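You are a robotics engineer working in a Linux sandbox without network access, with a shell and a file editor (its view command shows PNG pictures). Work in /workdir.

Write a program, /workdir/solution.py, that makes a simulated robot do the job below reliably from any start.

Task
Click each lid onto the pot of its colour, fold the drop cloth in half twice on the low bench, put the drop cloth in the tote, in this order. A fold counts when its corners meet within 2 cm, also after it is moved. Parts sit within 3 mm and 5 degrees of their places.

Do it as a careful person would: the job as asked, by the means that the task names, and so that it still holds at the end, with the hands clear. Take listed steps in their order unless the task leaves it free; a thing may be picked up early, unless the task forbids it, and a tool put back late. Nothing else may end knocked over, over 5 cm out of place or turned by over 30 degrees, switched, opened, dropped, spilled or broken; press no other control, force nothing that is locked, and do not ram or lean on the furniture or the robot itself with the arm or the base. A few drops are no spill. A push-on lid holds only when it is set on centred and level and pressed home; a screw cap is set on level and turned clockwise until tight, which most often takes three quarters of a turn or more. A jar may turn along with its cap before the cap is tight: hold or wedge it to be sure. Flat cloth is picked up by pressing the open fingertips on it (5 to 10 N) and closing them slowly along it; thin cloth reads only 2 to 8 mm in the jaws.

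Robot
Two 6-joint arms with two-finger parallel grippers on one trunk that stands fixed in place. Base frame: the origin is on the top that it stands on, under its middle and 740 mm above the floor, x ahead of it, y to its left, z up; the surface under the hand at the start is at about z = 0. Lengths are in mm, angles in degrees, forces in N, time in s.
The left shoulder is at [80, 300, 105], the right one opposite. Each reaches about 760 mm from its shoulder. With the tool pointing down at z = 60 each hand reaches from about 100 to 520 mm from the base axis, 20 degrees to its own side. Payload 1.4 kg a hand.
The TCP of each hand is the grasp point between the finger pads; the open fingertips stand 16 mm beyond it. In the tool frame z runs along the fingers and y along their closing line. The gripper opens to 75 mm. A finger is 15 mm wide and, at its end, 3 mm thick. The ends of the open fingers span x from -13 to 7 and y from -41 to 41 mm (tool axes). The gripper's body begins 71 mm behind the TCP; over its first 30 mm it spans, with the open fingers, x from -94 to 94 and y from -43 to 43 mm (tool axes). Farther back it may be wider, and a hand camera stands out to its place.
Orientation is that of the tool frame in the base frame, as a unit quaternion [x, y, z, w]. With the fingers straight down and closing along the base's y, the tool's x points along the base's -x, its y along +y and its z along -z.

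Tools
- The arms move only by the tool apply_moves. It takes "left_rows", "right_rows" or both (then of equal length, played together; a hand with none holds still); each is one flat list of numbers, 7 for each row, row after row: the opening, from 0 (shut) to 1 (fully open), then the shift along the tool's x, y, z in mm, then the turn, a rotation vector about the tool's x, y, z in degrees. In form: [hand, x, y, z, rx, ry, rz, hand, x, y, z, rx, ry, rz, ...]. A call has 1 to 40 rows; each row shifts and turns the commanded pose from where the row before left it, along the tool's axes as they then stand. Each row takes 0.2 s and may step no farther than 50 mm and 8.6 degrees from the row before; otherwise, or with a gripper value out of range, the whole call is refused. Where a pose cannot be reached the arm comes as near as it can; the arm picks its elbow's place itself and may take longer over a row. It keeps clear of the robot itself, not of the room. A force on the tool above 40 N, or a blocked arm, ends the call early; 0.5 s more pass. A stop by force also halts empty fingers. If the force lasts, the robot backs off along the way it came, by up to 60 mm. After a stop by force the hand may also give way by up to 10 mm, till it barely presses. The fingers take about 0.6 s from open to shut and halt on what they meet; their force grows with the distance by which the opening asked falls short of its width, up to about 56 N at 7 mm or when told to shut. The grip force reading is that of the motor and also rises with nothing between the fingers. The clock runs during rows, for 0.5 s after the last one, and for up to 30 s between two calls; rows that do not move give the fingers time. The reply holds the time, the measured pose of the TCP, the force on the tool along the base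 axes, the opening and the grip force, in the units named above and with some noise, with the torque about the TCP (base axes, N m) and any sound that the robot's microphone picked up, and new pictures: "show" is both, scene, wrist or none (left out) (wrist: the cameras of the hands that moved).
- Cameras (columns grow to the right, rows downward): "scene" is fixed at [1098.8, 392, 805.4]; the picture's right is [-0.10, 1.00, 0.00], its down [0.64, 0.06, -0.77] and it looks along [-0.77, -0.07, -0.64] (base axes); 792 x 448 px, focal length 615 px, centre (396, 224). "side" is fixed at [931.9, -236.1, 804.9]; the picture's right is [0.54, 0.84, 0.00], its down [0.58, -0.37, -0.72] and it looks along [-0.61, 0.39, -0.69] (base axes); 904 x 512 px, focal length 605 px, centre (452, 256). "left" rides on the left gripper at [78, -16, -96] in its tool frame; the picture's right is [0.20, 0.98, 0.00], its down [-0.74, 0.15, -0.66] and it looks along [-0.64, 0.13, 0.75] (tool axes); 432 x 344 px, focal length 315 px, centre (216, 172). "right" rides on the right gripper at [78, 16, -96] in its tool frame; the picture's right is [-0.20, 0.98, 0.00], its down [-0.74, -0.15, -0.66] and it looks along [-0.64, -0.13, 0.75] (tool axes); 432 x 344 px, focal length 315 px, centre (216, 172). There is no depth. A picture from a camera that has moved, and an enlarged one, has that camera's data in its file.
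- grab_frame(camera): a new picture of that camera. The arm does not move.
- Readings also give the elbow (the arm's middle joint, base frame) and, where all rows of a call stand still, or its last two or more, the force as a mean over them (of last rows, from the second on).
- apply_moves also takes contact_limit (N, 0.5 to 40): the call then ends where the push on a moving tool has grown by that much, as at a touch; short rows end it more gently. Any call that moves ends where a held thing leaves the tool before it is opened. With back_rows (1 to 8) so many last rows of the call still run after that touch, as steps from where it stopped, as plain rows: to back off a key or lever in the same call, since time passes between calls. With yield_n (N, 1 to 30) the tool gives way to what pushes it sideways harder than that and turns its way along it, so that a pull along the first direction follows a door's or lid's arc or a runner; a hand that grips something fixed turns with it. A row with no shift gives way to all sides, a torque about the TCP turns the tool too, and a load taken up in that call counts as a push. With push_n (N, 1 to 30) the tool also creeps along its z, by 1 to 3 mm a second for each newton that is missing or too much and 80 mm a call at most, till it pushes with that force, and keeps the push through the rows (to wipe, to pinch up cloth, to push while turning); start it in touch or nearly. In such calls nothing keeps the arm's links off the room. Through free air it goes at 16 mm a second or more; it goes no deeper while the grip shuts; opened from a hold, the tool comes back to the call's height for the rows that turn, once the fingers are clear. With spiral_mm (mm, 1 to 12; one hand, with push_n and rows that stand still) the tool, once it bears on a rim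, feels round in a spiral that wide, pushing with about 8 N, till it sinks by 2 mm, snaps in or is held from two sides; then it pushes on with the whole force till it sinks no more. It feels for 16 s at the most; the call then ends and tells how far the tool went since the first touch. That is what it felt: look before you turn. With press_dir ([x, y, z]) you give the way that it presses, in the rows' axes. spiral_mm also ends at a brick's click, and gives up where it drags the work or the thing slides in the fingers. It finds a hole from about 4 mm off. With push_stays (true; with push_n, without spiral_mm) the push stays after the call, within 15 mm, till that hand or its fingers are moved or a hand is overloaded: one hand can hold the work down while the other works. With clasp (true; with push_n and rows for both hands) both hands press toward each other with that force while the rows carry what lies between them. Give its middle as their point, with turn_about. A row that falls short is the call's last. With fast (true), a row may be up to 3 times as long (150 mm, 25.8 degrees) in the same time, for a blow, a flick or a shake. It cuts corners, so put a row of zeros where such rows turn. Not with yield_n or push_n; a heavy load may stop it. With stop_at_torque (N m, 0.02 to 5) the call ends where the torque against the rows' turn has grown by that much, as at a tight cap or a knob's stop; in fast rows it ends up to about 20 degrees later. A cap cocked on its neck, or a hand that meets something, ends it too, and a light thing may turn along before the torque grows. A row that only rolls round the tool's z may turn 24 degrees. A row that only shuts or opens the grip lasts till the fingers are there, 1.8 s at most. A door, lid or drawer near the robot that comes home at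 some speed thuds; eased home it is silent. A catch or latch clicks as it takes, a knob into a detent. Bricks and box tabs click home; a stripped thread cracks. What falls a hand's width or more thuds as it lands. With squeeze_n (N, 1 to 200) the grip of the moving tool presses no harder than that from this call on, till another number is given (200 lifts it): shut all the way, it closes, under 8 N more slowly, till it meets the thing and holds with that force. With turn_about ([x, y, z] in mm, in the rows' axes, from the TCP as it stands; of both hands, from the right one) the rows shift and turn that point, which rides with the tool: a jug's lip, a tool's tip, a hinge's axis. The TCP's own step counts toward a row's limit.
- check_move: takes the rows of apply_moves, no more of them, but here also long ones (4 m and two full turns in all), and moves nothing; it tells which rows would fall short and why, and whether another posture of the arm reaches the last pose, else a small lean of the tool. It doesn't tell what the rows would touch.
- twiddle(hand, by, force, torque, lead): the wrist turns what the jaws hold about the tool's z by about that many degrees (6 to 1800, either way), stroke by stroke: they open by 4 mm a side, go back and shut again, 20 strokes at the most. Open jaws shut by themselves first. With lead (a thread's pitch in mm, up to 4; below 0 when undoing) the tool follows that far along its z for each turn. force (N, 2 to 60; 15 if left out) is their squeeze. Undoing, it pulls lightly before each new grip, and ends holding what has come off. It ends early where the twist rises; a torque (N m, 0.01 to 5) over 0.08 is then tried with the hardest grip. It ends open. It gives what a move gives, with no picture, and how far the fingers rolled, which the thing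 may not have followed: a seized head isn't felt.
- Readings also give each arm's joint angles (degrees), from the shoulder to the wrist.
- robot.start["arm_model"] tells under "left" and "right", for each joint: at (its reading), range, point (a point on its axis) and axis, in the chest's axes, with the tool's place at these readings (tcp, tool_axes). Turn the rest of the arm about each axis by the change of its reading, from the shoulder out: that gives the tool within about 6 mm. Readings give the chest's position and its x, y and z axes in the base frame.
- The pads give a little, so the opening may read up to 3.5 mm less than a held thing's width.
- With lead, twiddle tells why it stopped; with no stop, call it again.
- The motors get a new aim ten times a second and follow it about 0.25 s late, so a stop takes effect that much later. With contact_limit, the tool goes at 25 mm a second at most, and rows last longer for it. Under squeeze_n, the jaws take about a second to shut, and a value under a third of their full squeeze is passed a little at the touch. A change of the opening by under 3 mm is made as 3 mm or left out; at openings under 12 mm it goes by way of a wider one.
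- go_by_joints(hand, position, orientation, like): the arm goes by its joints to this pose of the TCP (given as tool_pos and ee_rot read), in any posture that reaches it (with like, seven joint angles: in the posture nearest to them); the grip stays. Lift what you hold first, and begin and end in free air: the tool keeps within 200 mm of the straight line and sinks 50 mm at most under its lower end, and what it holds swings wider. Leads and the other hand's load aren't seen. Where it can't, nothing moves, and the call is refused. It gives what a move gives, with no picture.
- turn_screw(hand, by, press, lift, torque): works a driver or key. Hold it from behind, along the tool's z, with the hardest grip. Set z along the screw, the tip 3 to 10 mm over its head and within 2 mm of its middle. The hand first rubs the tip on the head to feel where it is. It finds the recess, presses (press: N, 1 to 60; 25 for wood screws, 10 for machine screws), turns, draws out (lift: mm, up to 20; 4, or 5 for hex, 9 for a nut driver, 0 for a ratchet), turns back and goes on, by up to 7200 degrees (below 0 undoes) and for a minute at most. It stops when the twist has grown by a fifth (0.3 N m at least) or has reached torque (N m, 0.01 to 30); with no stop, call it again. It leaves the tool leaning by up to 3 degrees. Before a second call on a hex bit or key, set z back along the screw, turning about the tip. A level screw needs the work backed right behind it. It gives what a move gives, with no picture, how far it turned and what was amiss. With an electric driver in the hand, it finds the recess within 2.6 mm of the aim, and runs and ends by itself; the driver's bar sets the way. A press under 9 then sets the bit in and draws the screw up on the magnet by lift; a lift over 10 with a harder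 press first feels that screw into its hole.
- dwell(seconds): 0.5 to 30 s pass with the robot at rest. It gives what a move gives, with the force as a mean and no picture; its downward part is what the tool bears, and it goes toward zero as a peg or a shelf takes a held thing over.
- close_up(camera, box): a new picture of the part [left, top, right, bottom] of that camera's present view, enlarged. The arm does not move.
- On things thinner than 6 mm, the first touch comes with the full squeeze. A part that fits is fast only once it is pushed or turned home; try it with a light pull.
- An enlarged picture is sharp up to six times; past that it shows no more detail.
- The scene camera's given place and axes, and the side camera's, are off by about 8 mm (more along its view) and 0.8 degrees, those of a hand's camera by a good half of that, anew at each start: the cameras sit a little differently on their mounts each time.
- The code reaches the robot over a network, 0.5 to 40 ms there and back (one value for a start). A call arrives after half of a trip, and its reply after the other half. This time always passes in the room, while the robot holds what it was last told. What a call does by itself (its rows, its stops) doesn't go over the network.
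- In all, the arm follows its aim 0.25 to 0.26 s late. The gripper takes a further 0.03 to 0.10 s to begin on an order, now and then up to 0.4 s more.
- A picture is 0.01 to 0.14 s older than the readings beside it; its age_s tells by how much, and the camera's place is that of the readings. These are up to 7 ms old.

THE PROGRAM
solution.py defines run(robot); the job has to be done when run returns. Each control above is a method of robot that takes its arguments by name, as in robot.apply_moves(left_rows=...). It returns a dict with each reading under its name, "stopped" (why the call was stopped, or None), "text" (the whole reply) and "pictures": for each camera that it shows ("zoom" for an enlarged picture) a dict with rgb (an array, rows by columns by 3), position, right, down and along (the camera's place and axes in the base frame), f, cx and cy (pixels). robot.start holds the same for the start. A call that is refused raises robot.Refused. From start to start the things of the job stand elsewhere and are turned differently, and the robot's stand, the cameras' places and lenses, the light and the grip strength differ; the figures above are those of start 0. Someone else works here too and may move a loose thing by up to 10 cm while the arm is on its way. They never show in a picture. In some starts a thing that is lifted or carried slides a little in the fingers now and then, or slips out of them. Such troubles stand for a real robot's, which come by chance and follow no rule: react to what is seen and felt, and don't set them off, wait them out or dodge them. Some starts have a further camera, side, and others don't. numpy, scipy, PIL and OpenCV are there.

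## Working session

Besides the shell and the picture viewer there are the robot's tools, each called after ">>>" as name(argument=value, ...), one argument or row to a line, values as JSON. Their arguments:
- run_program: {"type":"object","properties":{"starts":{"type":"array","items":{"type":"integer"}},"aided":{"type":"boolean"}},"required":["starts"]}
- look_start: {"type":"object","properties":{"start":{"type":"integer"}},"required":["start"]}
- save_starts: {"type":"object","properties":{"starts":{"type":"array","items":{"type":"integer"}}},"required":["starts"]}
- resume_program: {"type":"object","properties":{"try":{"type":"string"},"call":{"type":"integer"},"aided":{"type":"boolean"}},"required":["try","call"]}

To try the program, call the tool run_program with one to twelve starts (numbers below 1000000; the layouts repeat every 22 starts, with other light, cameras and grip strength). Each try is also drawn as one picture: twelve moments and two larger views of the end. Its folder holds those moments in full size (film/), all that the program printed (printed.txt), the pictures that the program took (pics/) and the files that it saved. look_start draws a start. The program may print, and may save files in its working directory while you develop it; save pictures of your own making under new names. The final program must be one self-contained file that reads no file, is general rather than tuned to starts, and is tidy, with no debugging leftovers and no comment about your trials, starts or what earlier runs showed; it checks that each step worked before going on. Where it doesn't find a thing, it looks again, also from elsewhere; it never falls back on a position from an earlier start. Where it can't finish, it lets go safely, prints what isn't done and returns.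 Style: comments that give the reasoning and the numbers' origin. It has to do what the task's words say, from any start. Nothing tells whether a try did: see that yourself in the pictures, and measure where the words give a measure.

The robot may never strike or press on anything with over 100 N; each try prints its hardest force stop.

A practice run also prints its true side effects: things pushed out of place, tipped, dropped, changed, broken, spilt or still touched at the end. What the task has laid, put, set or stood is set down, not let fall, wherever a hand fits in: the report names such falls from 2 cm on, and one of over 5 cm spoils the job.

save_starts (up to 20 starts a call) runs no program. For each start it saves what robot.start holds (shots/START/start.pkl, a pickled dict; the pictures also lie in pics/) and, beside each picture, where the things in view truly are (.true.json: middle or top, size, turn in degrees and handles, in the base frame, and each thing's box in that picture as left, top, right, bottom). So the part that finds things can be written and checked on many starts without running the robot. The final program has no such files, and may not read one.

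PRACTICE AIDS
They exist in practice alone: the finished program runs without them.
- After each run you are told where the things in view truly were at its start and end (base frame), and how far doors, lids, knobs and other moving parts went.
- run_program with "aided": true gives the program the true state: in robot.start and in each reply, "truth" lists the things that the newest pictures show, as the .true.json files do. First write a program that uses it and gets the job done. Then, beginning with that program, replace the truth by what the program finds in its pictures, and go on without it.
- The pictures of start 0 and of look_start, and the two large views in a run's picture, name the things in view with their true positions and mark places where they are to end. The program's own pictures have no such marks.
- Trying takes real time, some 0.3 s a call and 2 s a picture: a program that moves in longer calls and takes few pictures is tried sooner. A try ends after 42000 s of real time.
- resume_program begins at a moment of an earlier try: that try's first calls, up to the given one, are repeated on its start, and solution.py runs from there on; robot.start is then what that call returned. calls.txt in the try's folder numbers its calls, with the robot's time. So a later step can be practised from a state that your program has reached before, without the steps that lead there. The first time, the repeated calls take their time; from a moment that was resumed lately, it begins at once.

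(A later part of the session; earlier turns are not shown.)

```bash
cd /workdir; cat > sub.py <<'EOF'
def sub(path,old,new,count=1):
    path='/workdir/src/'+path if '/' not in path else path
    s=open(path).read(); assert old in s,(path,old); open(path,'w').write(s.replace(old,new,count))
def between(path,start,end,new):
    path='/workdir/src/'+path if '/' not in path else path
    s=open(path).read(); a=s.index(start); b=s.index(end,a) if end else len(s); open(path,'w').write(s[:a]+new+s[b:])
EOF
python3 - <<'EOF'
from sub import *
d='d_survey.py'
between(d,'def quality(','def seek_tote','''def quality(sightings):
    """The share of a body's visible outline that lies on an edge of its colour."""
    fitting = visible = 0
    for sighting in sightings:
        tolerance = max(1.2, 1.0 / sighting.shot.mm_per_pixel(sighting.body.place))
        fitting += (np.abs(sighting.misfit()[0]) * sighting.noise < tolerance).sum()
        visible += sighting.visible
    return fitting / max(visible, 20)


def trace(shots, body, known, reach):
    """Fits one body to these pictures, ever more narrowly. Gives the last sightings."""
    for reach in np.geomspace(reach, 1.5, 4):
        seen = [s for s in (match_outline(shot, body, known, reach) for shot in shots) if s]
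        adjust([s for s in seen if s.share > 0.3], [body.pose], 2)
    return seen


def seek(shots, colour, kind, places, known):
    """The likeliest pot or lid of this colour at one of these places, and how sure it is."""
    fit, views = 0.0, 0.0
    for shot in shots:
        taken = shot.hidden.copy()
        for body in known:
            if body.colour == colour:
                parts = body.outline((shot.place - body.place) @ body.axes)
                rim = body.place + np.vstack([part[0] for part in parts]) @ body.axes.T
                pixels = np.clip(shot.pixel(rim), -9000, 9000).astype(np.int32)
                cv2.fillConvexPoly(taken, cv2.convexHull(pixels), 1)
        middles = places + 0.7 * kind.HEIGHT * UP
        free = shot.shows(middles) & (shot.sample(taken, middles) == 0)
        fit, views = fit + free * pattern_fit(shot, colour, kind, places), views + free
    fit /= np.maximum(views, max(1, len(shots) / 3))
    best = None, 0.0
    for _ in range(3):
        place, peak = places[fit.argmax()], fit.max()
        if peak < 0.25:
            break
        body = kind(colour, place, kind.GIVE)
        sure = quality(trace(shots, body, known, 8))
        best = max(best, (body, sure * min(1, peak + 0.45)), key=lambda pair: pair[1])
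        fit[norm(places - place) < 30] = 0
    return best


''')
sub(d,'def discover(self, shot, around, span=260):\n        """Adds the missing pots and lids that this picture shows."""','def discover(self, shots, around, span=260):\n        """Adds the missing pots and lids that these pictures show."""')
sub(d,"seek(shot, colour, kind, square_round(around, span, 4, z),","seek(shots, colour, kind, square_round(around, span, 5, z),")
sub(d,"            self.discover(shot, around)\n","            self.discover([shot], around)\n")
between(d,'    def rematch(self):','    def survey','''    def rematch(self, shots):
        """Matches the pictures anew, now that they fit together."""
        self.sightings = [s for s in self.sightings
                          if isinstance(s.body, Fingers) or s.shot not in shots]
        for shot in shots:
            self.sightings += [s for s in match_all(shot, self.bodies, 3) if s.share > 0.5]
        self.refit()

    def find_lids(self, shots):
        """One picture cannot tell a lid's height, so they are sought again in all together."""
        self.lids = {}
        self.sightings = [s for s in self.sightings if s.body in self.bodies
                          or isinstance(s.body, Fingers)]
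        near = sorted(shots, key=lambda shot: shot.mm_per_pixel(self.board))
        self.discover([shot for shot in near if shot.shows(self.board, -150)][:10], self.board, 320)
        self.rematch(shots)
        for lid in self.lids.values():
            lid.settle()
        self.rematch(shots)
        self.things = self.bodies

''')
between(d,'''        self.rematch()
        for lid in''',None,'''        self.find_lids(list({s.shot: None for s in self.sightings}))

    def look_again(self, arm):
        """Finds pots and loose lids anew, with the fixed cameras and from four sides with
        this arm's. What the older pictures told of the cameras and arms is kept."""
        self.things = [Clutter]
        self.park(square_round(self.board, 200, 40, 20))
        shots = self.fixed_shots(box_corners(self.board + 30 * UP, [320, 280, 30]))
        for q in self.viewpoints(arm, [self.board], 4):
            path = self.route(arm, q)
            if path is not None and self.follow({arm: path}, 260):
                shots.append(self.hand_shot(arm))
        self.sightings = [s for s in self.sightings if s.body not in self.lids.values()]
        # The old pots stay in the old pictures; the board may have been shifted since.
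        self.lids, self.pots = {}, {}
        for colour, lid in self.capped.items():
            self.capped[colour] = Lid(colour, lid.place, [20, 20, 1, DEG, DEG, 1e-4])
            trace(shots, self.capped[colour], [], 12)
        self.find_lids(shots)
''')
sub(d,'''        self.sightings = [s for s in self.sightings if s.body in self.bodies
                          or isinstance(s.body, Fingers)]
''','')
sub(d,'''        self.lids = {}
        near''','''        self.sightings = [s for s in self.sightings if s.body not in self.lids.values()]
        self.lids = {}
        near''')
sub(d,'''        self.sightings = [s for s in self.sightings if s.body not in self.lids.values()]
        # The old pots stay in the old pictures; the board may have been shifted since.
        self.lids, self.pots = {}, {}
''','''        self.pots = {}  # the old ones stay in the old pictures; the board may have shifted since
''')
c='c_sight.py'
sub(c,"        self.share = 1.0  # of the outline in sight\n","""        self.visible = len(points)  # how many points of the outline were in sight

    @property
    def share(self):
        return len(self.points) / self.visible
""")
sub(c,"    sighting.share = good.mean()\n","    sighting.visible = len(good)\n")
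b='b_motion.py'
sub(b,'''            if np.isnan(path).any():
''','''            if arm.room_in_joints(path).min() < min(arm.room_in_joints(arm.q), 0) - 0.5 * DEG:
''')
sub(b,'''            if norm(error) < tolerance or not self.nudge(arm, error):
                break''','''            pushing = norm(self.reply[arm.name + "_force"]) > 12
            if norm(error) < tolerance or pushing or not self.nudge(arm, error):
                break''')
between(b,'    def clearance(','        for thing in self.things','''    def clearance(self, arm, q, opening=None, ignore=(), touch=0.0):
        """The arm's least gap to the things, the bench and the robot's fixed parts. The
        fingertips' gap to the bench counts as wider by touch."""
        q = np.nan_to_num(q)
        centres, radii = arm.bulk(q, opening)
        gap = centres[..., 2] + touch * (radii < 6)
''')
e='e_lids.py'
sub(e,"np.arange(-20, 41, 5) * DEG","np.arange(-20, 61, 5) * DEG")
sub(e,"ignore, bench=False)","ignore, touch=4)")
sub(e,'''            self.straight(arm, arm.pose[0] + np.clip(80 - arm.tip[2], 0, 60) * UP, speed=70)
''','''            self.dip(arm, -np.clip(85 - arm.tip[2], 5, 70))
''')
sub(e,"        self.straight(arm, arm.pose[0] + 28 * UP, speed=60)\n","        self.dip(arm, -28)\n")
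sub(e,'''        if quality(lock_on(shot, [seen], [seen.pose], 3, others)) < 0.3:
''','''        sightings = trace([shot], seen, others, 3)
        if sightings and sightings[0].visible > 20 and quality(sightings) < 0.3:
''')
sub(e,"if tilt > 2.5 * DEG or","if tilt > 3.2 * DEG or")
sub(e,"snapped = self.press_home(arm, 30)","snapped = self.press_home(arm, 26)")
sub(e,"snapped = self.press_home(arm, 38)","snapped = self.press_home(arm, 34)")
EOF
sed -i "s/extra = \[l for l in reply\['text'\].split('\\\\n') if not any(l.startswith(a) for a in ('clock', /&'stops so far', /" dev/devtools.py; grep -n "stops so" dev/devtools.py
sed -i 's/m.add_shot(sh,70 if len(shots\[a\])<2 else 35)/m.add_shot(sh,70 if len(shots[a])<2 else 35,b)/; s/    m.rematch();\[l.settle.*/    m.board=b;m.find_lids(list({s.shot:None for s in m.sightings}))/; s/rec=records(prefix)$/rec=records(prefix)[:49]/' dev/an8.py
python3 build.py exp/e2.py; cd dev; time python3 an8.py 020_start0 020_start14 020_start7 2>&1 | cut -c1-220
```

```text
6:    extra = [l for l in reply['text'].split('\n') if not any(l.startswith(a) for a in ('clock', 'stops so far', 'left_', 'right_', 'chest', 'left joints', 'right joints', 'pics/', 'picture', 'Picture'))]
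 lid red [327.9 -86.2  14.9] [ 2.9  2.8 -4.1] tilt 0.0
 lid yellow [247.2 -86.3  16.9] [ 2.2  2.7 -2.1] tilt 0.0
 lid green [407.4 -86.2  16.7] [ 2.4  2.8 -2.3] tilt 0.0
 lid blue [ 485.6 -109.1   16.5] [ 2.6  2.9 -2.5] tilt 0.0
 pots {'red': [107.1, 2.9], 'yellow': [37.0, 2.9], 'green': [-102.8, 2.8], 'blue': [-32.8, 2.9]}
 tote [-5.6 12.3 -3.9] 0.11841634493637798
left 10 rms 0.46 [ 0.2 -0.1  0.7 -0.8  2.1 -1.6] [ 0.4  0.6  0.3 -0.5 -0.4 -0.1] [ 2.3  5.3 -4.8] [-0.2 -0.1  0.2] [-2.6  4.3  1.4] play [0.7 0.5 0.5 0.5 0.5 0.3]
right 10 rms 0.40 [-0.6  0.3 -1.7 -3.9  1.6  3.3] [ 0.3 -0.2 -0.5 -0.6 -0.1 -0.1] [-1.1 -0.9  7.6] [ 0.2 -0.2  0.5] [ 2.3 -0.6 -5.1] play [1.1 0.2 0.6 1.  0.2 0.2]
scene [-7.4 -3.2  7.2] [-0.3  0.7 -1.1] 9 rms 0.57
side [1.1 5.9 3.2] [ 0.3  0.5 -0.5] 9 rms 0.63
Lid 1.4: n 0 px  0.00 mm  0.00 sd 0.00 | n14 px  0.14 mm  0.14 sd 0.38 | n22 px  0.11 mm  0.12 sd 0.32 | n 1 px -0.39 mm -0.67 sd 0.29 | 
Lid 13.0: n 0 px  0.00 mm  0.00 sd 0.00 | n16 px -0.25 mm -0.25 sd 0.25 | n22 px -0.11 mm -0.12 sd 0.22 | n 1 px  0.44 mm  0.77 sd 0.46 | 
Pot 9.0: n 0 px  0.00 mm  0.00 sd 0.00 | n22 px -0.34 mm -0.33 sd 0.22 | n20 px -0.22 mm -0.27 sd 0.20 | n 1 px -0.25 mm -0.44 sd 0.24 | 
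Pot 27.3: n 0 px  0.00 mm  0.00 sd 0.00 | n22 px -0.11 mm -0.11 sd 0.18 | n20 px -0.11 mm -0.14 sd 0.18 | n 1 px  0.02 mm  0.03 sd 0.20 | 
Pot 34.4: n 0 px  0.00 mm  0.00 sd 0.00 | n22 px -0.09 mm -0.08 sd 0.38 | n19 px -0.05 mm -0.07 sd 0.29 | n 1 px  0.39 mm  0.68 sd 0.49 | 
Pot 42.0: n 0 px  0.00 mm  0.00 sd 0.00 | n22 px -0.14 mm -0.12 sd 0.21 | n20 px -0.00 mm  0.00 sd 0.16 | n 1 px -0.04 mm -0.08 sd 0.12 | 
Tote 0.0: n 0 px  0.00 mm  0.00 sd 0.00 | n 1 px -0.47 mm -0.50 sd 0.18 | n 5 px  0.21 mm  0.28 sd 0.32 | n 7 px  0.34 mm  1.08 sd 0.34 | 
Tote 60.0: n 0 px  0.00 mm  0.00 sd 0.00 | n 1 px -0.12 mm -0.12 sd 0.50 | n 5 px  0.17 mm  0.23 sd 0.37 | n 7 px  0.49 mm  1.49 sd 0.83 | 
 lid red [ 433.4 -523.9   17.1] [ 0.4 -0.9 -1.9] tilt 0.0
 lid yellow [ 334.1 -529.8   10.2] [-1.9 -3.8 -8.8] tilt 0.0
 lid green [ 505.5 -539.6   17.4] [ 0.5 -0.6 -1.6] tilt 0.0
 lid blue [ 606.8 -558.3   15.4] [ 0.8 -1.3 -1.6] tilt 20.0
 pots {'red': [105.6, -0.5], 'green': [-104.7, -0.2], 'blue': [-34.6, -0.6], 'yellow': [35.4, -0.4]}
 tote [-5.3  4.8 -4.1] 0.01914509724313973
left 9 rms 0.64 [ 1.3  1.5 -1.2  2.7 -0.8 -2.7] [ 0.4  0.6 -0.1 -1.2  0.4  0.1] [ 4.7  2.6 -2.5] [-0.1 -0.3 -0.1] [-4.7  0.9 -0.5] play [1.3 0.6 0.6 0.9 0.5 0.4]
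right 10 rms 0.96 [-0.3  0.4 -3.7  8.   1.6  1.9] [ 0.4 -0.1 -0.4 -0.7  0.1 -0.2] [ 5.6  3.7 -9. ] [-0.3 -0.1  0.1] [ 2.1  1.2 -2.3] play [1.4 0.3 0.2 0.5 0.6 0.5]
scene [ 1.4 -0.2 -5. ] [ 0.2  0.2 -0.3] 11 rms 0.88
side [ -6.1  -1.9 -15.3] [-0.3  0.3  0.1] 9 rms 0.96
Lid 1.4: n 0 px  0.00 mm  0.00 sd 0.00 | n 9 px  0.40 mm  0.40 sd 0.59 | n16 px  0.43 mm  0.53 sd 0.63 | n 9 px  0.32 mm  0.71 sd 0.31 | 
Lid 13.0: n 0 px  0.00 mm  0.00 sd 0.00 | n 9 px -0.52 mm -0.52 sd 0.33 | n17 px -0.35 mm -0.41 sd 0.45 | n11 px  0.17 mm  0.32 sd 0.43 | 
Pot 9.0: n 0 px  0.00 mm  0.00 sd 0.00 | n 9 px -0.51 mm -0.49 sd 0.19 | n24 px -0.29 mm -0.41 sd 0.22 | n11 px -0.33 mm -0.66 sd 0.24 | 
Pot 27.3: n 0 px  0.00 mm  0.00 sd 0.00 | n 8 px -0.05 mm -0.04 sd 0.22 | n24 px  0.10 mm  0.12 sd 0.27 | n10 px  0.08 mm  0.16 sd 0.21 | 
Pot 34.4: n 0 px  0.00 mm  0.00 sd 0.00 | n11 px -0.22 mm -0.20 sd 0.42 | n21 px -0.41 mm -0.61 sd 0.59 | n 8 px -0.44 mm -1.01 sd 0.77 | 
Pot 42.0: n 0 px  0.00 mm  0.00 sd 0.00 | n11 px  0.00 mm  0.01 sd 0.24 | n21 px  0.15 mm  0.22 sd 0.26 | n 8 px  0.49 mm  0.94 sd 0.32 | 
Tote 0.0: n 0 px  0.00 mm  0.00 sd 0.00 | n 1 px  0.06 mm  0.06 sd 0.67 | n 6 px  0.21 mm  0.32 sd 0.30 | n 3 px  0.41 mm  0.79 sd 0.30 | 
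Tote 60.0: n 0 px  0.00 mm  0.00 sd 0.00 | n 2 px  0.37 mm  0.36 sd 0.60 | n 7 px  0.12 mm  0.18 sd 0.67 | n 2 px  0.06 mm  0.13 sd 0.40 | 
 lid red [ 328.3 -138.4   14.6] [ 3.3  0.6 -4.4] tilt 0.0
 lid yellow [ 251.6 -173.2   14.4] [ 3.6  0.8 -2.6] tilt 27.0
 lid green [ 408.  -137.9   16.1] [ 3.   1.1 -2.9] tilt 0.0
 lid blue [ 521.8 -157.3   11.3] [ 2.8  1.7 -3.7] tilt 20.0
 pots {'red': [107.4, 1.4], 'yellow': [37.3, 1.0], 'green': [-102.3, 0.2], 'blue': [-32.5, 0.5]}
 tote [-13.2  12.6  -4.7] 0.8896864796470965
left 8 rms 0.73 [ 1.3  1.1 -0.4 -0.4 -1.5 -4.2] [0.3 0.  0.4 0.7 0.5 0.1] [-1.5 -2.   9.1] [-0.3  0.2 -0. ] [-4.4  4.5 -5.5] play [1.6 0.7 0.7 0.7 1.  1.1]
right 10 rms 0.43 [ 0.4 -0.   0.4  3.2 -0.  -0. ] [ 0.6 -0.4 -0.6 -1.   0.1  0.1] [-5.6 -0.4  2.1] [0.6 0.4 0.2] [ 2.7 -1.2 -3. ] play [1.4 0.4 0.5 0.4 0.4 0.3]
scene [-0.1  7.4 14.8] [ 1.  -0.2  0.2] 9 rms 0.57
side [-4.4  4.5 -8.1] [ 0.6  0.4 -0.7] 9 rms 0.62
Lid 1.4: n 0 px  0.00 mm  0.00 sd 0.00 | n21 px  0.26 mm  0.25 sd 0.42 | n18 px  0.13 mm  0.15 sd 0.32 | n 1 px -0.10 mm -0.20 sd 0.30 | 
Lid 13.0: n 0 px  0.00 mm  0.00 sd 0.00 | n23 px -0.22 mm -0.20 sd 0.22 | n19 px -0.16 mm -0.19 sd 0.33 | n 1 px  0.64 mm  1.26 sd 0.26 | 
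Pot 9.0: n 0 px  0.00 mm  0.00 sd 0.00 | n18 px -0.27 mm -0.27 sd 0.23 | n19 px -0.26 mm -0.32 sd 0.23 | n 1 px -0.24 mm -0.40 sd 0.12 | 
Pot 27.3: n 0 px  0.00 mm  0.00 sd 0.00 | n20 px -0.16 mm -0.16 sd 0.15 | n20 px -0.11 mm -0.13 sd 0.16 | n 1 px -0.11 mm -0.19 sd 0.59 | 
Pot 34.4: n 0 px  0.00 mm  0.00 sd 0.00 | n21 px -0.11 mm -0.11 sd 0.49 | n19 px -0.00 mm -0.00 sd 0.42 | n 1 px  0.31 mm  0.54 sd 0.55 | 
Pot 42.0: n 0 px  0.00 mm  0.00 sd 0.00 | n22 px -0.39 mm -0.36 sd 0.17 | n19 px -0.06 mm -0.06 sd 0.20 | n 1 px  0.23 mm  0.39 sd 0.16 | 
Tote 0.0: n 0 px  0.00 mm  0.00 sd 0.00 | n 1 px  0.27 mm  0.29 sd 0.55 | n 3 px  0.35 mm  0.50 sd 0.55 | n 6 px -0.24 mm -0.76 sd 0.43 | 
Tote 60.0: n 0 px  0.00 mm  0.00 sd 0.00 | n 2 px  0.52 mm  0.55 sd 1.14 | n 3 px  0.43 mm  0.64 sd 1.12 | n 6 px -0.26 mm -0.88 sd 0.46 | 
real	0m33.330s
user	0m30.458s
sys	0m2.959s
```

```bash
cd /workdir; python3 - <<'EOF'
from sub import *
sub('c_sight.py',"            self.pose.give[2:5] = 0.3, 0.3 * DEG, 0.3 * DEG\n","            self.pose.expected[2] = BOARD_TOP\n            self.pose.give[2:5] = 0.3, 0.3 * DEG, 0.3 * DEG\n")
sub('c_sight.py',"GIVE = [50, 50, 5, 12 * DEG","GIVE = [50, 50, 8, 12 * DEG")
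EOF
python3 build.py exp/e2.py; cd dev; time python3 an8.py 020_start0 020_start14 020_start7 2>&1 | cut -c1-220 | grep -v "^Tote\|^scene\|^side"; cd ..; python3 build.py exp/e3.py
```

```text
 lid red [326.4 -87.5  18.2] [ 1.4  1.5 -0.8] tilt 0.0
 lid yellow [246.4 -87.6  18.8] [ 1.4  1.4 -0.2] tilt 0.0
 lid green [406.4 -87.4  17.9] [ 1.4  1.6 -1.1] tilt 0.0
 lid blue [ 484.6 -110.3   17.6] [ 1.6  1.7 -1.4] tilt 0.0
 pots {'red': [106.1, 1.7], 'yellow': [36.0, 1.7], 'green': [-103.8, 1.5], 'blue': [-33.8, 1.6]}
 tote [-5.  10.5 -3.8] 0.06368901756351875
left 10 rms 0.38 [ 0.2  0.1 -0.  -0.2  2.  -1.5] [ 0.4  0.5  0.3 -0.4 -0.3 -0.1] [ 2.8  5.  -5.3] [-0.2 -0.2  0.1] [-2.3  3.4  1.4] play [0.7 0.4 0.4 0.4 0.5 0.3]
right 10 rms 0.35 [-0.7  0.4 -1.2 -4.2  1.6  3.3] [ 0.4 -0.  -0.3 -0.5 -0.3 -0.1] [-2.  -1.1  8.4] [ 0.3 -0.   0.4] [ 0.8 -1.1 -2.1] play [1.2 0.2 0.6 1.1 0.2 0.2]
Lid 1.4: n 0 px  0.00 mm  0.00 sd 0.00 | n15 px -0.08 mm -0.10 sd 0.41 | n21 px  0.09 mm  0.09 sd 0.31 | n 1 px -0.08 mm -0.14 sd 0.34 | 
Lid 13.0: n 0 px  0.00 mm  0.00 sd 0.00 | n17 px -0.04 mm -0.03 sd 0.19 | n21 px  0.01 mm  0.02 sd 0.19 | n 1 px  0.20 mm  0.35 sd 0.51 | 
Pot 9.0: n 0 px  0.00 mm  0.00 sd 0.00 | n22 px -0.28 mm -0.26 sd 0.21 | n20 px -0.20 mm -0.24 sd 0.20 | n 1 px -0.18 mm -0.32 sd 0.25 | 
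Pot 27.3: n 0 px  0.00 mm  0.00 sd 0.00 | n22 px -0.12 mm -0.12 sd 0.17 | n20 px -0.20 mm -0.25 sd 0.19 | n 1 px -0.08 mm -0.14 sd 0.22 | 
Pot 34.4: n 0 px  0.00 mm  0.00 sd 0.00 | n22 px -0.13 mm -0.12 sd 0.37 | n19 px -0.06 mm -0.07 sd 0.31 | n 1 px  0.43 mm  0.76 sd 0.50 | 
Pot 42.0: n 0 px  0.00 mm  0.00 sd 0.00 | n22 px -0.09 mm -0.07 sd 0.22 | n20 px  0.02 mm  0.03 sd 0.14 | n 1 px  0.01 mm  0.02 sd 0.11 | 
 lid red [ 430.2 -524.7   18.1] [-2.8 -1.7 -0.9] tilt 0.0
 lid yellow [ 332.9 -527.2   18.8] [-3.1 -1.2 -0.2] tilt 0.0
 lid green [ 502.3 -540.5   17.9] [-2.7 -1.5 -1.1] tilt 0.0
 lid blue [ 603.8 -559.    15.5] [-2.2 -2.  -1.5] tilt 20.0
 pots {'red': [102.6, -1.4], 'green': [-108.0, -1.2], 'blue': [-37.9, -1.4], 'yellow': [32.2, -1.3]}
 tote [-6.2  3.9 -4.2] -0.021809800042547067
left 9 rms 0.53 [ 0.9  1.9 -1.2  2.3 -0.8 -1.9] [ 0.2  0.5 -0.  -0.9  0.3 -0. ] [ 5.2  2.9 -2.3] [ 0.1 -0.5  0. ] [-5.5  0.7 -2.2] play [1.2 0.6 0.6 0.9 0.5 0.2]
right 10 rms 0.56 [-0.4 -0.1 -1.9  6.8  1.5  2.3] [ 0.4 -0.1 -0.5 -0.8 -0.1 -0.2] [ 4.1  4.1 -8.3] [-0.2  0.1  0.3] [-2.   0.3 -0.2] play [1.6 0.3 0.2 0.5 0.7 0.4]
Lid 1.4: n 0 px  0.00 mm  0.00 sd 0.00 | n 9 px  0.27 mm  0.26 sd 0.46 | n16 px  0.11 mm  0.13 sd 0.48 | n 9 px  0.14 mm  0.32 sd 0.27 | 
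Lid 13.0: n 0 px  0.00 mm  0.00 sd 0.00 | n 9 px -0.04 mm -0.04 sd 0.18 | n17 px  0.08 mm  0.13 sd 0.19 | n11 px  0.24 mm  0.48 sd 0.39 | 
Pot 9.0: n 0 px  0.00 mm  0.00 sd 0.00 | n10 px -0.50 mm -0.48 sd 0.17 | n23 px -0.22 mm -0.33 sd 0.22 | n11 px -0.27 mm -0.55 sd 0.24 | 
Pot 27.3: n 0 px  0.00 mm  0.00 sd 0.00 | n 9 px -0.00 mm  0.01 sd 0.19 | n23 px  0.09 mm  0.12 sd 0.26 | n10 px  0.02 mm  0.05 sd 0.20 | 
Pot 34.4: n 0 px  0.00 mm  0.00 sd 0.00 | n12 px -0.38 mm -0.36 sd 0.42 | n20 px -0.41 mm -0.62 sd 0.58 | n 8 px -0.49 mm -1.11 sd 0.77 | 
Pot 42.0: n 0 px  0.00 mm  0.00 sd 0.00 | n12 px -0.00 mm  0.01 sd 0.23 | n20 px  0.13 mm  0.18 sd 0.23 | n 8 px  0.49 mm  0.94 sd 0.31 | 
 lid red [ 324.8 -140.5   18.7] [-0.2 -1.5 -0.3] tilt 0.0
 lid yellow [ 248.2 -175.2   18.3] [ 0.2 -1.2  1.3] tilt 27.0
 lid green [ 404.7 -140.2   18. ] [-0.3 -1.2 -1. ] tilt 0.0
 lid blue [ 518.4 -160.1   12.9] [-0.6 -1.1 -2.1] tilt 20.0
 pots {'red': [104.4, -0.7], 'yellow': [34.2, -1.0], 'green': [-105.6, -1.6], 'blue': [-35.7, -1.4]}
 tote [-10.6  10.4  -4.6] 0.6278703941637076
left 8 rms 0.58 [ 1.2  0.8 -0.5 -0.3 -1.8 -3.8] [ 0.3 -0.   0.2  0.4  0.4 -0. ] [-0.7 -2.2  8. ] [-0.2  0.2 -0.1] [-3.6  3.2 -5. ] play [1.3 0.4 0.4 0.5 0.8 0.8]
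right 10 rms 0.33 [ 0.1  0.5 -0.2  3.7 -0.2  0.1] [ 0.6 -0.2 -0.3 -0.7 -0.2  0. ] [-5.9 -0.7  2.4] [0.6 0.5 0.2] [-1.1 -2.3  0.4] play [1.3 0.4 0.5 0.5 0.4 0.2]
Lid 1.4: n 0 px  0.00 mm  0.00 sd 0.00 | n21 px  0.12 mm  0.11 sd 0.43 | n18 px  0.01 mm -0.00 sd 0.33 | n 1 px  0.06 mm  0.12 sd 0.23 | 
Lid 13.0: n 0 px  0.00 mm  0.00 sd 0.00 | n23 px -0.01 mm -0.01 sd 0.17 | n19 px -0.02 mm -0.03 sd 0.32 | n 1 px  0.42 mm  0.81 sd 0.28 | 
Pot 9.0: n 0 px  0.00 mm  0.00 sd 0.00 | n18 px -0.29 mm -0.29 sd 0.21 | n19 px -0.21 mm -0.25 sd 0.23 | n 1 px -0.25 mm -0.43 sd 0.13 | 
Pot 27.3: n 0 px  0.00 mm  0.00 sd 0.00 | n20 px -0.19 mm -0.19 sd 0.14 | n20 px -0.19 mm -0.23 sd 0.15 | n 1 px -0.11 mm -0.18 sd 0.56 | 
Pot 34.4: n 0 px  0.00 mm  0.00 sd 0.00 | n21 px -0.22 mm -0.21 sd 0.48 | n19 px -0.09 mm -0.11 sd 0.41 | n 1 px  0.28 mm  0.48 sd 0.56 | 
Pot 42.0: n 0 px  0.00 mm  0.00 sd 0.00 | n22 px -0.33 mm -0.31 sd 0.16 | n19 px  0.02 mm  0.03 sd 0.18 | n 1 px  0.21 mm  0.36 sd 0.14 | 
real	0m34.618s
user	0m31.805s
sys	0m2.496s
```

```bash
cd /workdir; sed -i 's/34.4, (9.0, 27.3)/34.4, (8.7, 27.4)/' src/c_sight.py; python3 build.py exp/e3.py
```

```text
(no output)
```

>>> run_program(
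  starts=[14,7,16,21],
  aided=true,
)

```text
start 14: the program ran to its end; ended at 272 s after 176 calls; force stops 0; side effects: none; picture: runs/021_start14/film.png
truly, at the start (base frame, mm): pot lid middle [505.0, -539.0, 19.0], turned 90.0 degrees; pot lid middle [606.0, -557.0, 17.0], turned -102.0 degrees; pot lid middle [336.0, -526.0, 19.0], turned 15.0 degrees; pot lid middle [433.0, -523.0, 19.0], turned -173.0 degrees; drop cloth middle [376.0, -151.0, 23.0], its own corners [[318.0, -49.0, 7.0], [354.0, -150.0, 1.0], [272.0, -235.0, 1.0], [443.0, -167.0, 43.0]], 15% lying open; low bench top [300.0, -120.0, 0.0], turned 90.0 degrees; tote top [470.0, 280.0, 4.0], turned 91.0 degrees; tote middle [470.0, 280.0, 30.0], turned 91.0 degrees; paint pot board middle [465.0, -485.0, 9.0], turned 90.0 degrees; paint pot strip middle [465.0, -449.0, 33.0], turned 90.0 degrees
truly, at the end (base frame, mm): pot lid middle [360.0, -450.0, 53.0], turned 90.0 degrees; pot lid middle [430.0, -450.0, 53.0], turned -95.0 degrees; pot lid middle [500.0, -449.0, 53.0], turned 34.0 degrees; pot lid middle [570.0, -449.0, 53.0], turned -131.0 degrees; drop cloth middle [376.0, -151.0, 23.0], its own corners [[318.0, -49.0, 7.0], [354.0, -150.0, 1.0], [272.0, -235.0, 1.0], [443.0, -167.0, 43.0]], 15% lying open; low bench top [300.0, -120.0, 0.0], turned 90.0 degrees; tote top [470.0, 280.0, 4.0], turned 91.0 degrees; tote middle [470.0, 280.0, 30.0], turned 91.0 degrees; paint pot strip middle [465.0, -450.0, 33.0], turned 90.0 degrees; paint pot board middle [465.0, -485.0, 9.0], turned 90.0 degrees
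[]

start 7: the program ran to its end; ended at 358 s after 241 calls; force stops 0; side effects: none; picture: runs/021_start7/film.png
truly, at the start (base frame, mm): pot lid middle [405.0, -139.0, 19.0], turned 90.0 degrees; pot lid middle [519.0, -159.0, 15.0], turned -30.0 degrees; pot lid middle [248.0, -174.0, 17.0], turned -144.0 degrees; pot lid middle [325.0, -139.0, 19.0], turned 90.0 degrees; drop cloth middle [302.0, 259.0, 26.0], its own corners [[233.0, 386.0, 1.0], [267.0, 266.0, 1.0], [195.0, 134.0, 38.0], [399.0, 224.0, 1.0]], 21% lying open; low bench top [200.0, 280.0, 0.0], turned 90.0 degrees; tote top [346.0, 700.0, 4.0], turned 80.0 degrees; paint pot board middle [365.0, -85.0, 9.0], turned 90.0 degrees; paint pot strip middle [365.0, -49.0, 33.0], turned 90.0 degrees; tote middle [346.0, 700.0, 30.0], turned 80.0 degrees
truly, at the end (base frame, mm): pot lid middle [259.0, -50.0, 53.0], turned 111.0 degrees; pot lid middle [329.0, -50.0, 53.0], turned 29.0 degrees; pot lid middle [399.0, -50.0, 53.0], turned -69.0 degrees; pot lid middle [469.0, -50.0, 53.0], turned 90.0 degrees; drop cloth middle [302.0, 259.0, 26.0], its own corners [[233.0, 386.0, 1.0], [267.0, 266.0, 1.0], [195.0, 134.0, 38.0], [399.0, 224.0, 1.0]], 21% lying open; low bench top [200.0, 280.0, 0.0], turned 90.0 degrees; tote top [346.0, 700.0, 4.0], turned 80.0 degrees; tote middle [346.0, 700.0, 30.0], turned 80.0 degrees; paint pot board middle [365.0, -85.0, 9.0], turned 90.0 degrees; paint pot strip middle [364.0, -50.0, 33.0], turned 90.0 degrees
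[]

start 16: the program ran to its end; ended at 365 s after 233 calls; force stops 0; side effects: none; picture: runs/021_start16/film.png
truly, at the start (base frame, mm): pot lid middle [473.0, -245.0, 19.0], turned -21.0 degrees; pot lid middle [564.0, -244.0, 19.0], turned -88.0 degrees; pot lid middle [266.0, -260.0, 15.0], turned 57.0 degrees; pot lid middle [367.0, -249.0, 19.0], turned -25.0 degrees; drop cloth middle [376.0, 156.0, 28.0], its own corners [[317.0, 274.0, 1.0], [364.0, 186.0, 1.0], [295.0, 29.0, 1.0], [497.0, 91.0, 18.0]], 18% lying open; low bench top [250.0, 180.0, 0.0], turned 90.0 degrees; tote top [407.0, 605.0, 4.0], turned 104.0 degrees; paint pot board middle [415.0, -185.0, 9.0], turned 90.0 degrees; paint pot strip middle [415.0, -149.0, 33.0], turned 90.0 degrees; tote middle [407.0, 605.0, 30.0], turned 104.0 degrees
truly, at the end (base frame, mm): pot lid middle [310.0, -149.0, 53.0], turned -1.0 degrees; pot lid middle [380.0, -149.0, 53.0], turned -79.0 degrees; pot lid middle [266.0, -260.0, 15.0], turned 57.0 degrees; pot lid middle [520.0, -149.0, 53.0], turned -16.0 degrees; drop cloth middle [376.0, 156.0, 28.0], its own corners [[317.0, 274.0, 1.0], [364.0, 186.0, 1.0], [295.0, 29.0, 1.0], [497.0, 91.0, 18.0]], 18% lying open; low bench top [250.0, 180.0, 0.0], turned 90.0 degrees; tote top [407.0, 605.0, 4.0], turned 104.0 degrees; paint pot board middle [415.0, -185.0, 9.0], turned 90.0 degrees; paint pot strip middle [415.0, -149.0, 33.0], turned 90.0 degrees; tote middle [407.0, 605.0, 30.0], turned 104.0 degrees
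['the right arm was stopped: None']

start 21: the program ran to its end; ended at 260 s after 176 calls; force stops 0; side effects: none; picture: runs/021_start21/film.png
truly, at the start (base frame, mm): pot lid middle [401.0, -106.0, 19.0], turned 87.0 degrees; pot lid middle [485.0, -89.0, 19.0], turned 90.0 degrees; pot lid middle [227.0, -117.0, 16.0], turned 175.0 degrees; pot lid middle [326.0, -111.0, 19.0], turned 165.0 degrees; drop cloth middle [410.0, 323.0, 29.0], its own corners [[339.0, 427.0, 1.0], [394.0, 326.0, 1.0], [334.0, 236.0, 14.0], [493.0, 317.0, 1.0]], 14% lying open; low bench top [200.0, 330.0, 0.0], turned 90.0 degrees; tote top [347.0, 678.0, 4.0], turned 86.0 degrees; paint pot board middle [365.0, -35.0, 9.0], turned 90.0 degrees; paint pot strip middle [365.0, 1.0, 33.0], turned 90.0 degrees; tote middle [347.0, 678.0, 30.0], turned 86.0 degrees
truly, at the end (base frame, mm): pot lid middle [260.0, 0.0, 53.0], turned 107.0 degrees; pot lid middle [330.0, 0.0, 53.0], turned 110.0 degrees; pot lid middle [400.0, 1.0, 53.0], turned 170.0 degrees; pot lid middle [470.0, 1.0, 53.0], turned 165.0 degrees; drop cloth middle [410.0, 323.0, 29.0], its own corners [[339.0, 427.0, 1.0], [394.0, 326.0, 1.0], [334.0, 236.0, 14.0], [493.0, 317.0, 1.0]], 14% lying open; low bench top [200.0, 330.0, 0.0], turned 90.0 degrees; tote top [347.0, 678.0, 4.0], turned 86.0 degrees; paint pot board middle [365.0, -35.0, 9.0], turned 90.0 degrees; tote middle [347.0, 678.0, 30.0], turned 86.0 degrees; paint pot strip middle [365.0, 0.0, 33.0], turned 90.0 degrees
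[]
```

```bash
cd /workdir/runs; for s in 16 7; do echo "=== $s"; cat 021_start$s/notes.txt | cut -c1-330; done
```

```text
=== 16
49: surveyed
49: green right 5.00 10.00 30.00
52: lid seen 1.00 [ 470.1 -246.2   11.7] [-0.2  0.1]
54: lid seen 1.00 [ 470.1 -246.2   11.8] [-0.2  0.1]
59: grip 49.00 [ 1.9 -0.8  1. ]
61: off pot [  0.    0.4 -14.3] tilt [-3.7  0. ] grip [ 4.8 -0.2 18.9]
63: off pot [ 1.8  0.6 -6.7] tilt [ 3.2 -0.2] grip [ 4.3 -0.6 18.8]
65: off pot [ 0.3  0.3 -3.7] tilt [ 4.4 -0.1] grip [ 4.3 -0.4 18.8]
67: off pot [-1.6  0.4 -4.6] tilt [-0.7  0.7] grip [ 4.5 -0.6 18.9]
71: off pot [ 0.1 -0.3 -4.7] tilt [-0.8  0.6] grip [ 4.3 -0.3 18.7]
73: off pot [-0.6 -0.3  7.4] tilt [1.1 1.6] grip [ 4.3 -0.1 18.5]
75:    ! 129.00 None ['heard: snap']
75: pressed 10 [-0.5, -1.1, 15.4] heard: snap
79: on pot 0.81 [-0.6  0.2  0.1] [-0.5  1. ]
79: blue right 20.00 10.00 20.00
82: lid seen 1.00 [ 561.4 -245.2   11.2] [-0.1  0. ]
84: lid seen 1.00 [ 561.4 -245.2   11.2] [-0.1 -0. ]
89: grip 48.30 [-0.1  2.3 -0.1]
91: off pot [  0.1   4.5 -17.8] tilt [-0.3  0.2] grip [ 4.1 -0.6 18.2]
93: off pot [ 1.1 -1.5 -4.8] tilt [-0.2 -0.9] grip [ 3.7 -0.7 18.7]
98: off pot [-1.4  1.  -3.6] tilt [-0.9 -0.9] grip [ 3.6 -0.6 18.9]
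103: off pot [-0.2 -2.5 -4.3] tilt [-1. -2.] grip [ 3.8 -0.9 19. ]
108: off pot [-1.   0.4 -6.2] tilt [-3.5 -1.1] grip [ 4.3  0.  19.2]
110: off pot [ 2.1  1.1 -5.8] tilt [2.6 0. ] grip [ 3.5 -0.5 19. ]
115: off pot [-0.  -0.7  6.4] tilt [4.7 0.7] grip [ 3.5 -0.4 18.6]
118:    ! 183.20 None ['heard: snap']
118: pressed 14 [-1.9, -0.7, 15.8] heard: snap
122: on pot 1.00 [-0.3  0.3 -0.4] [0.4 0.1]
122: yellow right 10.00 20.00 20.00
124:    ! 190.30 None ["right hand out of reach, approached as far as the arm can: row 5 (row 5: the arm would meet the robot's body; short by 5.0 mm and 0.0 degrees)"]
126:    ! 191.80 None ["right hand out of reach, approached as far as the arm can: row 1 (row 1: the arm would meet the robot's body; short by 9.0 mm and 2.0 degrees)"]
129: trouble: the right arm was stopped: None
140: yellow right 10.00 20.00 20.00
142:    ! 225.30 None ["right hand out of reach, approached as far as the arm can: row 12 (row 12: the arm would meet the robot's body; short by 9.0 mm and 7.0 degrees)"]
144:    ! 226.70 None ["right hand out of reach, approached as far as the arm can: row 1 (row 1: the arm would meet the robot's body; short by 4.0 mm and 2.0 degrees)"]
147: trouble: the right arm was stopped: None
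158: yellow right 10.00 20.00 20.00
160:    ! 258.70 None ["right hand out of reach, approached as far as the arm can: row 5 (row 5: the arm would meet the robot's body; short by 7.0 mm and 2.0 degrees)"]
162:    ! 260.20 None ["right hand out of reach, approached as far as the arm can: row 1 (row 1: the arm would meet the robot's body; short by 5.0 mm and 2.0 degrees)"]
165: trouble: the right arm was stopped: None
176: yellow right 10.00 20.00 20.00
178:    ! 286.80 None ["right hand out of reach, approached as far as the arm can: row 9 (row 9: the arm would meet the robot's body; short by 14.0 mm and 5.0 degrees)"]
180:    ! 288.30 None ["right hand out of reach, approached as far as the arm can: row 1 (row 1: the arm would meet the robot's body; short by 9.0 mm and 3.0 degrees)"]
183: trouble: the right arm was stopped: None
194: red right 20.00 10.00 20.00
197: lid seen 1.00 [ 364.4 -250.2   11.9] [-0.1  0. ]
199: lid seen 1.00 [ 364.4 -250.2   11.9] [-0.1  0. ]
203: grip 48.80 [-0.   3.5 -0.6]
205: off pot [ -0.4   2.  -16.1] tilt [-0.9  0.2] grip [ 3.9 -0.9 17.2]
207: off pot [-3.7  0.  -1.6] tilt [-2.2 -0.2] grip [ 3.7 -0.5 18.1]
212: off pot [ 1.2 -0.3 -1.1] tilt [-0.  -0.3] grip [ 3.6 -0.9 17.5]
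217: off pot [ 1.9  0.3 -2.8] tilt [ 0.3 -0.3] grip [ 3.5 -0.8 17.3]
222: off pot [ 0.1  0.2 -3.8] tilt [-0.7 -0.3] grip [ 3.5 -1.  17.8]
224: off pot [0.6 0.2 5.4] tilt [1.  0.2] grip [ 3.2 -0.9 17.2]
228:    ! 358.90 None ['heard: snap']
228: pressed 18 [-0.9, 0.7, 18.3] heard: snap
232: on pot 0.95 [-0.6 -0.4  0.3] [-0.4 -0.4]
=== 7
48: surveyed
48: green right 5.00 30.00 50.00
51: lid seen 1.00 [ 404.  -141.8   11.6] [-0.3 -0.2]
53: lid seen 1.00 [ 404.  -141.8   11.6] [-0.3 -0.2]
56: grip 49.00 [0.5 0.6 0.4]
58: off pot [  2.4  -0.2 -12.5] tilt [0.6 0.3] grip [ 3.1 -0.2 18.7]
60: off pot [-1.8  0.2 -5.7] tilt [-0.3  0.2] grip [ 3.  -0.2 18.8]
65: off pot [ 0.2  0.3 -4.2] tilt [-0.6 -0.1] grip [ 3.1 -0.2 18.9]
67: off pot [-0.5 -0.   5.7] tilt [0.4 1.3] grip [ 3.  -0.2 18.9]
69:    ! 117.80 None ['heard: snap']
69: pressed 10 [0.5, -1.9, 13.2] heard: snap
73: on pot 0.76 [-0.1 -0.3  0.4] [-1.   0.3]
73: blue right 30.00 -20.00 40.00
76: lid seen 1.00 [ 515.7 -160.7    6.7] [10.6 16.8]
78: lid seen 1.00 [ 515.7 -160.7    6.7] [10.6 16.8]
82: grip 48.20 [ 2.1  0.  -1.7]
84: off pot [ -0.5   1.5 -11.6] tilt [-0.8  1.4] grip [ 7.3 -0.3 16.6]
86: off pot [-0.1  0.5 -6.9] tilt [-0.2 -0.6] grip [ 7.2 -0.5 16.5]
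91: off pot [-0.8 -1.1 -2.5] tilt [-0.7 -1. ] grip [ 7.  -0.4 17.3]
96: off pot [ 2.4  2.3 -0.9] tilt [ 0.4 -0.2] grip [ 7.  -0.3 17. ]
101: off pot [-1.2 -0.6 -2.7] tilt [-1.1 -1.1] grip [ 7.1 -0.7 17.4]
106: off pot [ 1.2 -0.5 -1.4] tilt [ 0.3 -0.5] grip [ 6.7 -0.6 17.1]
112: off pot [-1.5 -0.7  7.3] tilt [ 1.1 -0.3] grip [ 7.1 -0.7 16.5]
115:    ! 178.60 None ['heard: snap']
115: pressed 14 [-1.0, 0.3, 13.7] heard: snap
119: on pot 1.00 [-0.7 -0.1 -0.5] [-0.   0.2]
119: yellow right 5.00 70.00 40.00
122: lid seen 1.00 [ 247.2 -173.8   12.9] [26.9  0.4]
124: lid seen 1.00 [ 247.2 -173.8   12.9] [26.9  0.4]
127: grip 49.00 [ 0.4 -0.9 -0.3]
128:    ! 194.80 stopped in row 6 (right hand): the held thing left the tool; the commanded pose is now the measured one ['stopped in row 6 (right hand): the held thing left the tool; the commanded pose is now the measured one']
132: trouble: the yellow lid has slipped out
143: yellow right 5.00 20.00 30.00
146: lid seen 0.00 [ 260.4 -206.5   -0. ] [0.6 3.5]
148: trouble: the yellow lid is not where it was
159: yellow right 10.00 0.00 30.00
162: lid seen 1.00 [ 240.7 -256.    -0.2] [-0.1  2. ]
164: lid seen 1.00 [ 240.8 -256.    -0.1] [-0.2  1.4]
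171: grip 48.60 [ 3.4  1.9 -0.6]
173: off pot [  4.9  -0.5 -16.3] tilt [-0.9  0.3] grip [ 8.5 -0.8 16.6]
175: off pot [-2.5 -1.5 -4.8] tilt [-0.  -0.7] grip [ 8.7 -0.3 16.5]
180: off pot [-0.4 -0.6 -5. ] tilt [-0.1 -0.7] grip [ 8.7 -0.3 16.3]
182: off pot [-0.6 -0.6  7. ] tilt [1.2 0.4] grip [ 8.9 -0.8 16.1]
185:    ! 288.00 None ['heard: snap']
185: pressed 14 [-1.7, -2.4, 13.7] heard: snap
189: on pot 0.97 [ 0.4  0.2 -0.8] [-1.3  1.4]
189: red right 15.00 30.00 30.00
192: lid seen 1.00 [ 324.5 -141.6   12.1] [0.1 0. ]
194: lid seen 1.00 [ 324.5 -141.6   12.1] [0.1 0. ]
197: grip 49.00 [ 0.2  0.  -0.2]
199: off pot [ -0.9   2.4 -16. ] tilt [-0.3  0.2] grip [ 3.5  0.1 17.8]
201: off pot [ 1.9 -4.9  0.4] tilt [ 0.5 -0.1] grip [ 3.8 -0.2 17.6]
206: off pot [ 0.1  1.7 -1.3] tilt [ 0.8 -0.4] grip [ 4.  -0.1 17.5]
211: off pot [-1.5 -1.9 -7.8] tilt [-2.7 -4.1] grip [ 5.2 -0.6 16.9]
213: off pot [ 2.3  3.  -6.7] tilt [3.1 3.2] grip [ 4.  -0.1 17.4]
215: off pot [-1.2 -1.   2.8] tilt [-0.9 -0.5] grip [ 3.9 -0.2 17.2]
221: off pot [ 0.8  0.7 -0.4] tilt [-1.5 -0.9] grip [ 3.6 -0.1 17. ]
223: off pot [ 0.4  0.6 -3.1] tilt [-1.8 -1.2] grip [ 3.5 -0.3 17.4]
225: off pot [1.5 1.1 2.1] tilt [-1.6 -0.6] grip [ 3.3 -0.3 17.4]
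227: off pot [-0.   0.6 -3. ] tilt [-2.  -1.4] grip [ 3.5 -0.2 17.4]
229: off pot [1.1 0.8 2.8] tilt [-1.7 -0.8] grip [ 3.4 -0.1 17.7]
231: off pot [-0.7  0.2 -2.2] tilt [-2.3 -1.5] grip [ 3.2 -0.1 17.8]
233: off pot [0.4 0.4 4.1] tilt [-2.8 -1.7] grip [ 3.  -0.  17.3]
236:    ! 350.20 None ['heard: snap']
236: pressed 14 [-0.1, -0.6, 13.8] heard: snap
240: on pot 1.00 [ 0.8 -0.4 -0. ] [0.5 0.2]
```

```bash
cd /workdir/dev; python3 tr.py 021_start16 123 128 right | cut -c1-150; python3 tr.py 021_start16 142 146 right | cut -c1-150;python3 tr.py 021_start16 178 182 right | cut -c1-150;  python3 tr.py 021_start21 100 176 right | awk '$5<300' | cut -c1-150 | head -30; grep -h "robot's body" ../runs/*/printed.txt ../runs/*/notes.txt | head -20 | cut -c1-250
```

```text
123 apply 1 188.8 [ 380.4 -144.8  100.7] F [0.9 0.4 0.2] q [ 24.3   8.2   0.  101.5  48.9  88.8   7.8] 64.2 0.0 [[415.0, -185.0, 9.0]] 
124 apply 6 190.3 [ 259.3 -266.9   81.9] F [1.3 0.6 0.8] q [ -1.  -30.9   0.  138.7  46.8  74.1 -12. ] 64.2 0.0 [[415.0, -185.0, 9.0]] 
125 go_by 0 191.0 [ 260.8 -265.8   82.4] F [0.2 1.9 0. ] q [ -1.  -30.9   0.  138.7  46.5  73.7 -12.5] 64.2 0.2 [[415.0, -185.0, 9.0]] 
126 apply 2 191.8 [ 260.8 -265.8   82.4] F [-0.2  0.   0.4] q [ -1.  -30.9   0.  138.7  46.5  73.7 -12.5] 64.2 0.0 [[415.0, -185.0, 9.0]] 
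127 go_by 0 192.5 [ 260.8 -265.4   82.5] F [ 0.6 -0.6  0.1] q [ -0.9 -30.9   0.  138.7  46.5  73.7 -12.5] 64.2 0.1 [[415.0, -185.0, 9.0]] 
128 apply 3 193.6 [ 260.8 -265.4   82.5] F [-0.2  1.3 -0.1] q [ -0.9 -30.9   0.  138.7  46.5  73.7 -12.5] 64.2 0.0 [[415.0, -185.0, 9.0]] 
142 apply 14 225.3 [ 258.3 -260.1   82.3] F [ 0.8 -1.1  0.4] q [ -6.1 -32.4   0.  141.   44.8  68.4  -0.6] 64.2 0.1 [[415.0, -185.0, 9.0]] 
143 go_by 0 226.0 [ 258.5 -260.4   82.3] F [0.6 0.5 0.2] q [ -6.1 -32.3   0.  141.   44.8  68.4  -0.8] 64.2 0.1 [[415.0, -185.0, 9.0]] 
144 apply 4 226.7 [ 258.6 -261.6   81.6] F [ 0.8 -1.4  0.3] q [ -6.  -32.3   0.  141.   44.8  68.7  -1.8] 64.2 0.0 [[415.0, -185.0, 9.0]] 
145 go_by 0 227.4 [ 258.7 -261.9   81.6] F [ 0.  -0.3  1.1] q [ -6.1 -32.3   0.  141.   44.8  68.7  -1.9] 64.2 0.0 [[415.0, -185.0, 9.0]] 
146 apply 3 228.6 [ 258.7 -261.9   81.6] F [-0.2 -0.3  0.7] q [ -6.1 -32.3   0.  141.   44.8  68.7  -1.8] 64.2 0.1 [[415.0, -185.0, 9.0]] 
178 apply 10 286.8 [ 255.6 -272.1   94.6] F [ 0.6 -1.9  0.8] q [ -6.7 -32.8   0.  137.5  49.6  69.9  -9.5] 64.2 0.1 [[415.0, -185.0, 9.0]] 
179 go_by 0 287.5 [ 255.6 -272.1   95. ] F [ 0.7 -0.7  0.5] q [ -6.5 -33.    0.  137.5  49.6  70.1  -9.5] 64.2 0.1 [[415.0, -185.0, 9.0]] 
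180 apply 3 288.3 [ 255.5 -272.    95. ] F [ 1.2 -0.6  0.3] q [ -6.4 -33.    0.  137.5  49.6  70.1  -9.5] 64.2 0.1 [[415.0, -185.0, 9.0]] 
181 go_by 0 289.0 [ 255.5 -272.    95. ] F [-0.4  0.4  0. ] q [ -6.5 -33.    0.  137.5  49.6  70.1  -9.5] 64.2 0.0 [[415.0, -185.0, 9.0]] 
182 apply 3 290.1 [ 255.5 -272.    95. ] F [-0.7  0.9  0.3] q [ -6.5 -33.    0.  137.5  49.6  70.1  -9.5] 64.2 0.1 [[415.0, -185.0, 9.0]] 
124:    ! 190.30 None ["right hand out of reach, approached as far as the arm can: row 5 (row 5: the arm would meet the robot's body; short by 5.0 mm and 0.0 degrees)"]
126:    ! 191.80 None ["right hand out of reach, approached as far as the arm can: row 1 (row 1: the arm would meet the robot's body; short by 9.0 mm and 2.0 degrees)"]
142:    ! 225.30 None ["right hand out of reach, approached as far as the arm can: row 12 (row 12: the arm would meet the robot's body; short by 9.0 mm and 7.0 degrees)"]
144:    ! 226.70 None ["right hand out of reach, approached as far as the arm can: row 1 (row 1: the arm would meet the robot's body; short by 4.0 mm and 2.0 degrees)"]
160:    ! 258.70 None ["right hand out of reach, approached as far as the arm can: row 5 (row 5: the arm would meet the robot's body; short by 7.0 mm and 2.0 degrees)"]
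162:    ! 260.20 None ["right hand out of reach, approached as far as the arm can: row 1 (row 1: the arm would meet the robot's body; short by 5.0 mm and 2.0 degrees)"]
178:    ! 286.80 None ["right hand out of reach, approached as far as the arm can: row 9 (row 9: the arm would meet the robot's body; short by 14.0 mm and 5.0 degrees)"]
180:    ! 288.30 None ["right hand out of reach, approached as far as the arm can: row 1 (row 1: the arm would meet the robot's body; short by 9.0 mm and 3.0 degrees)"]
```

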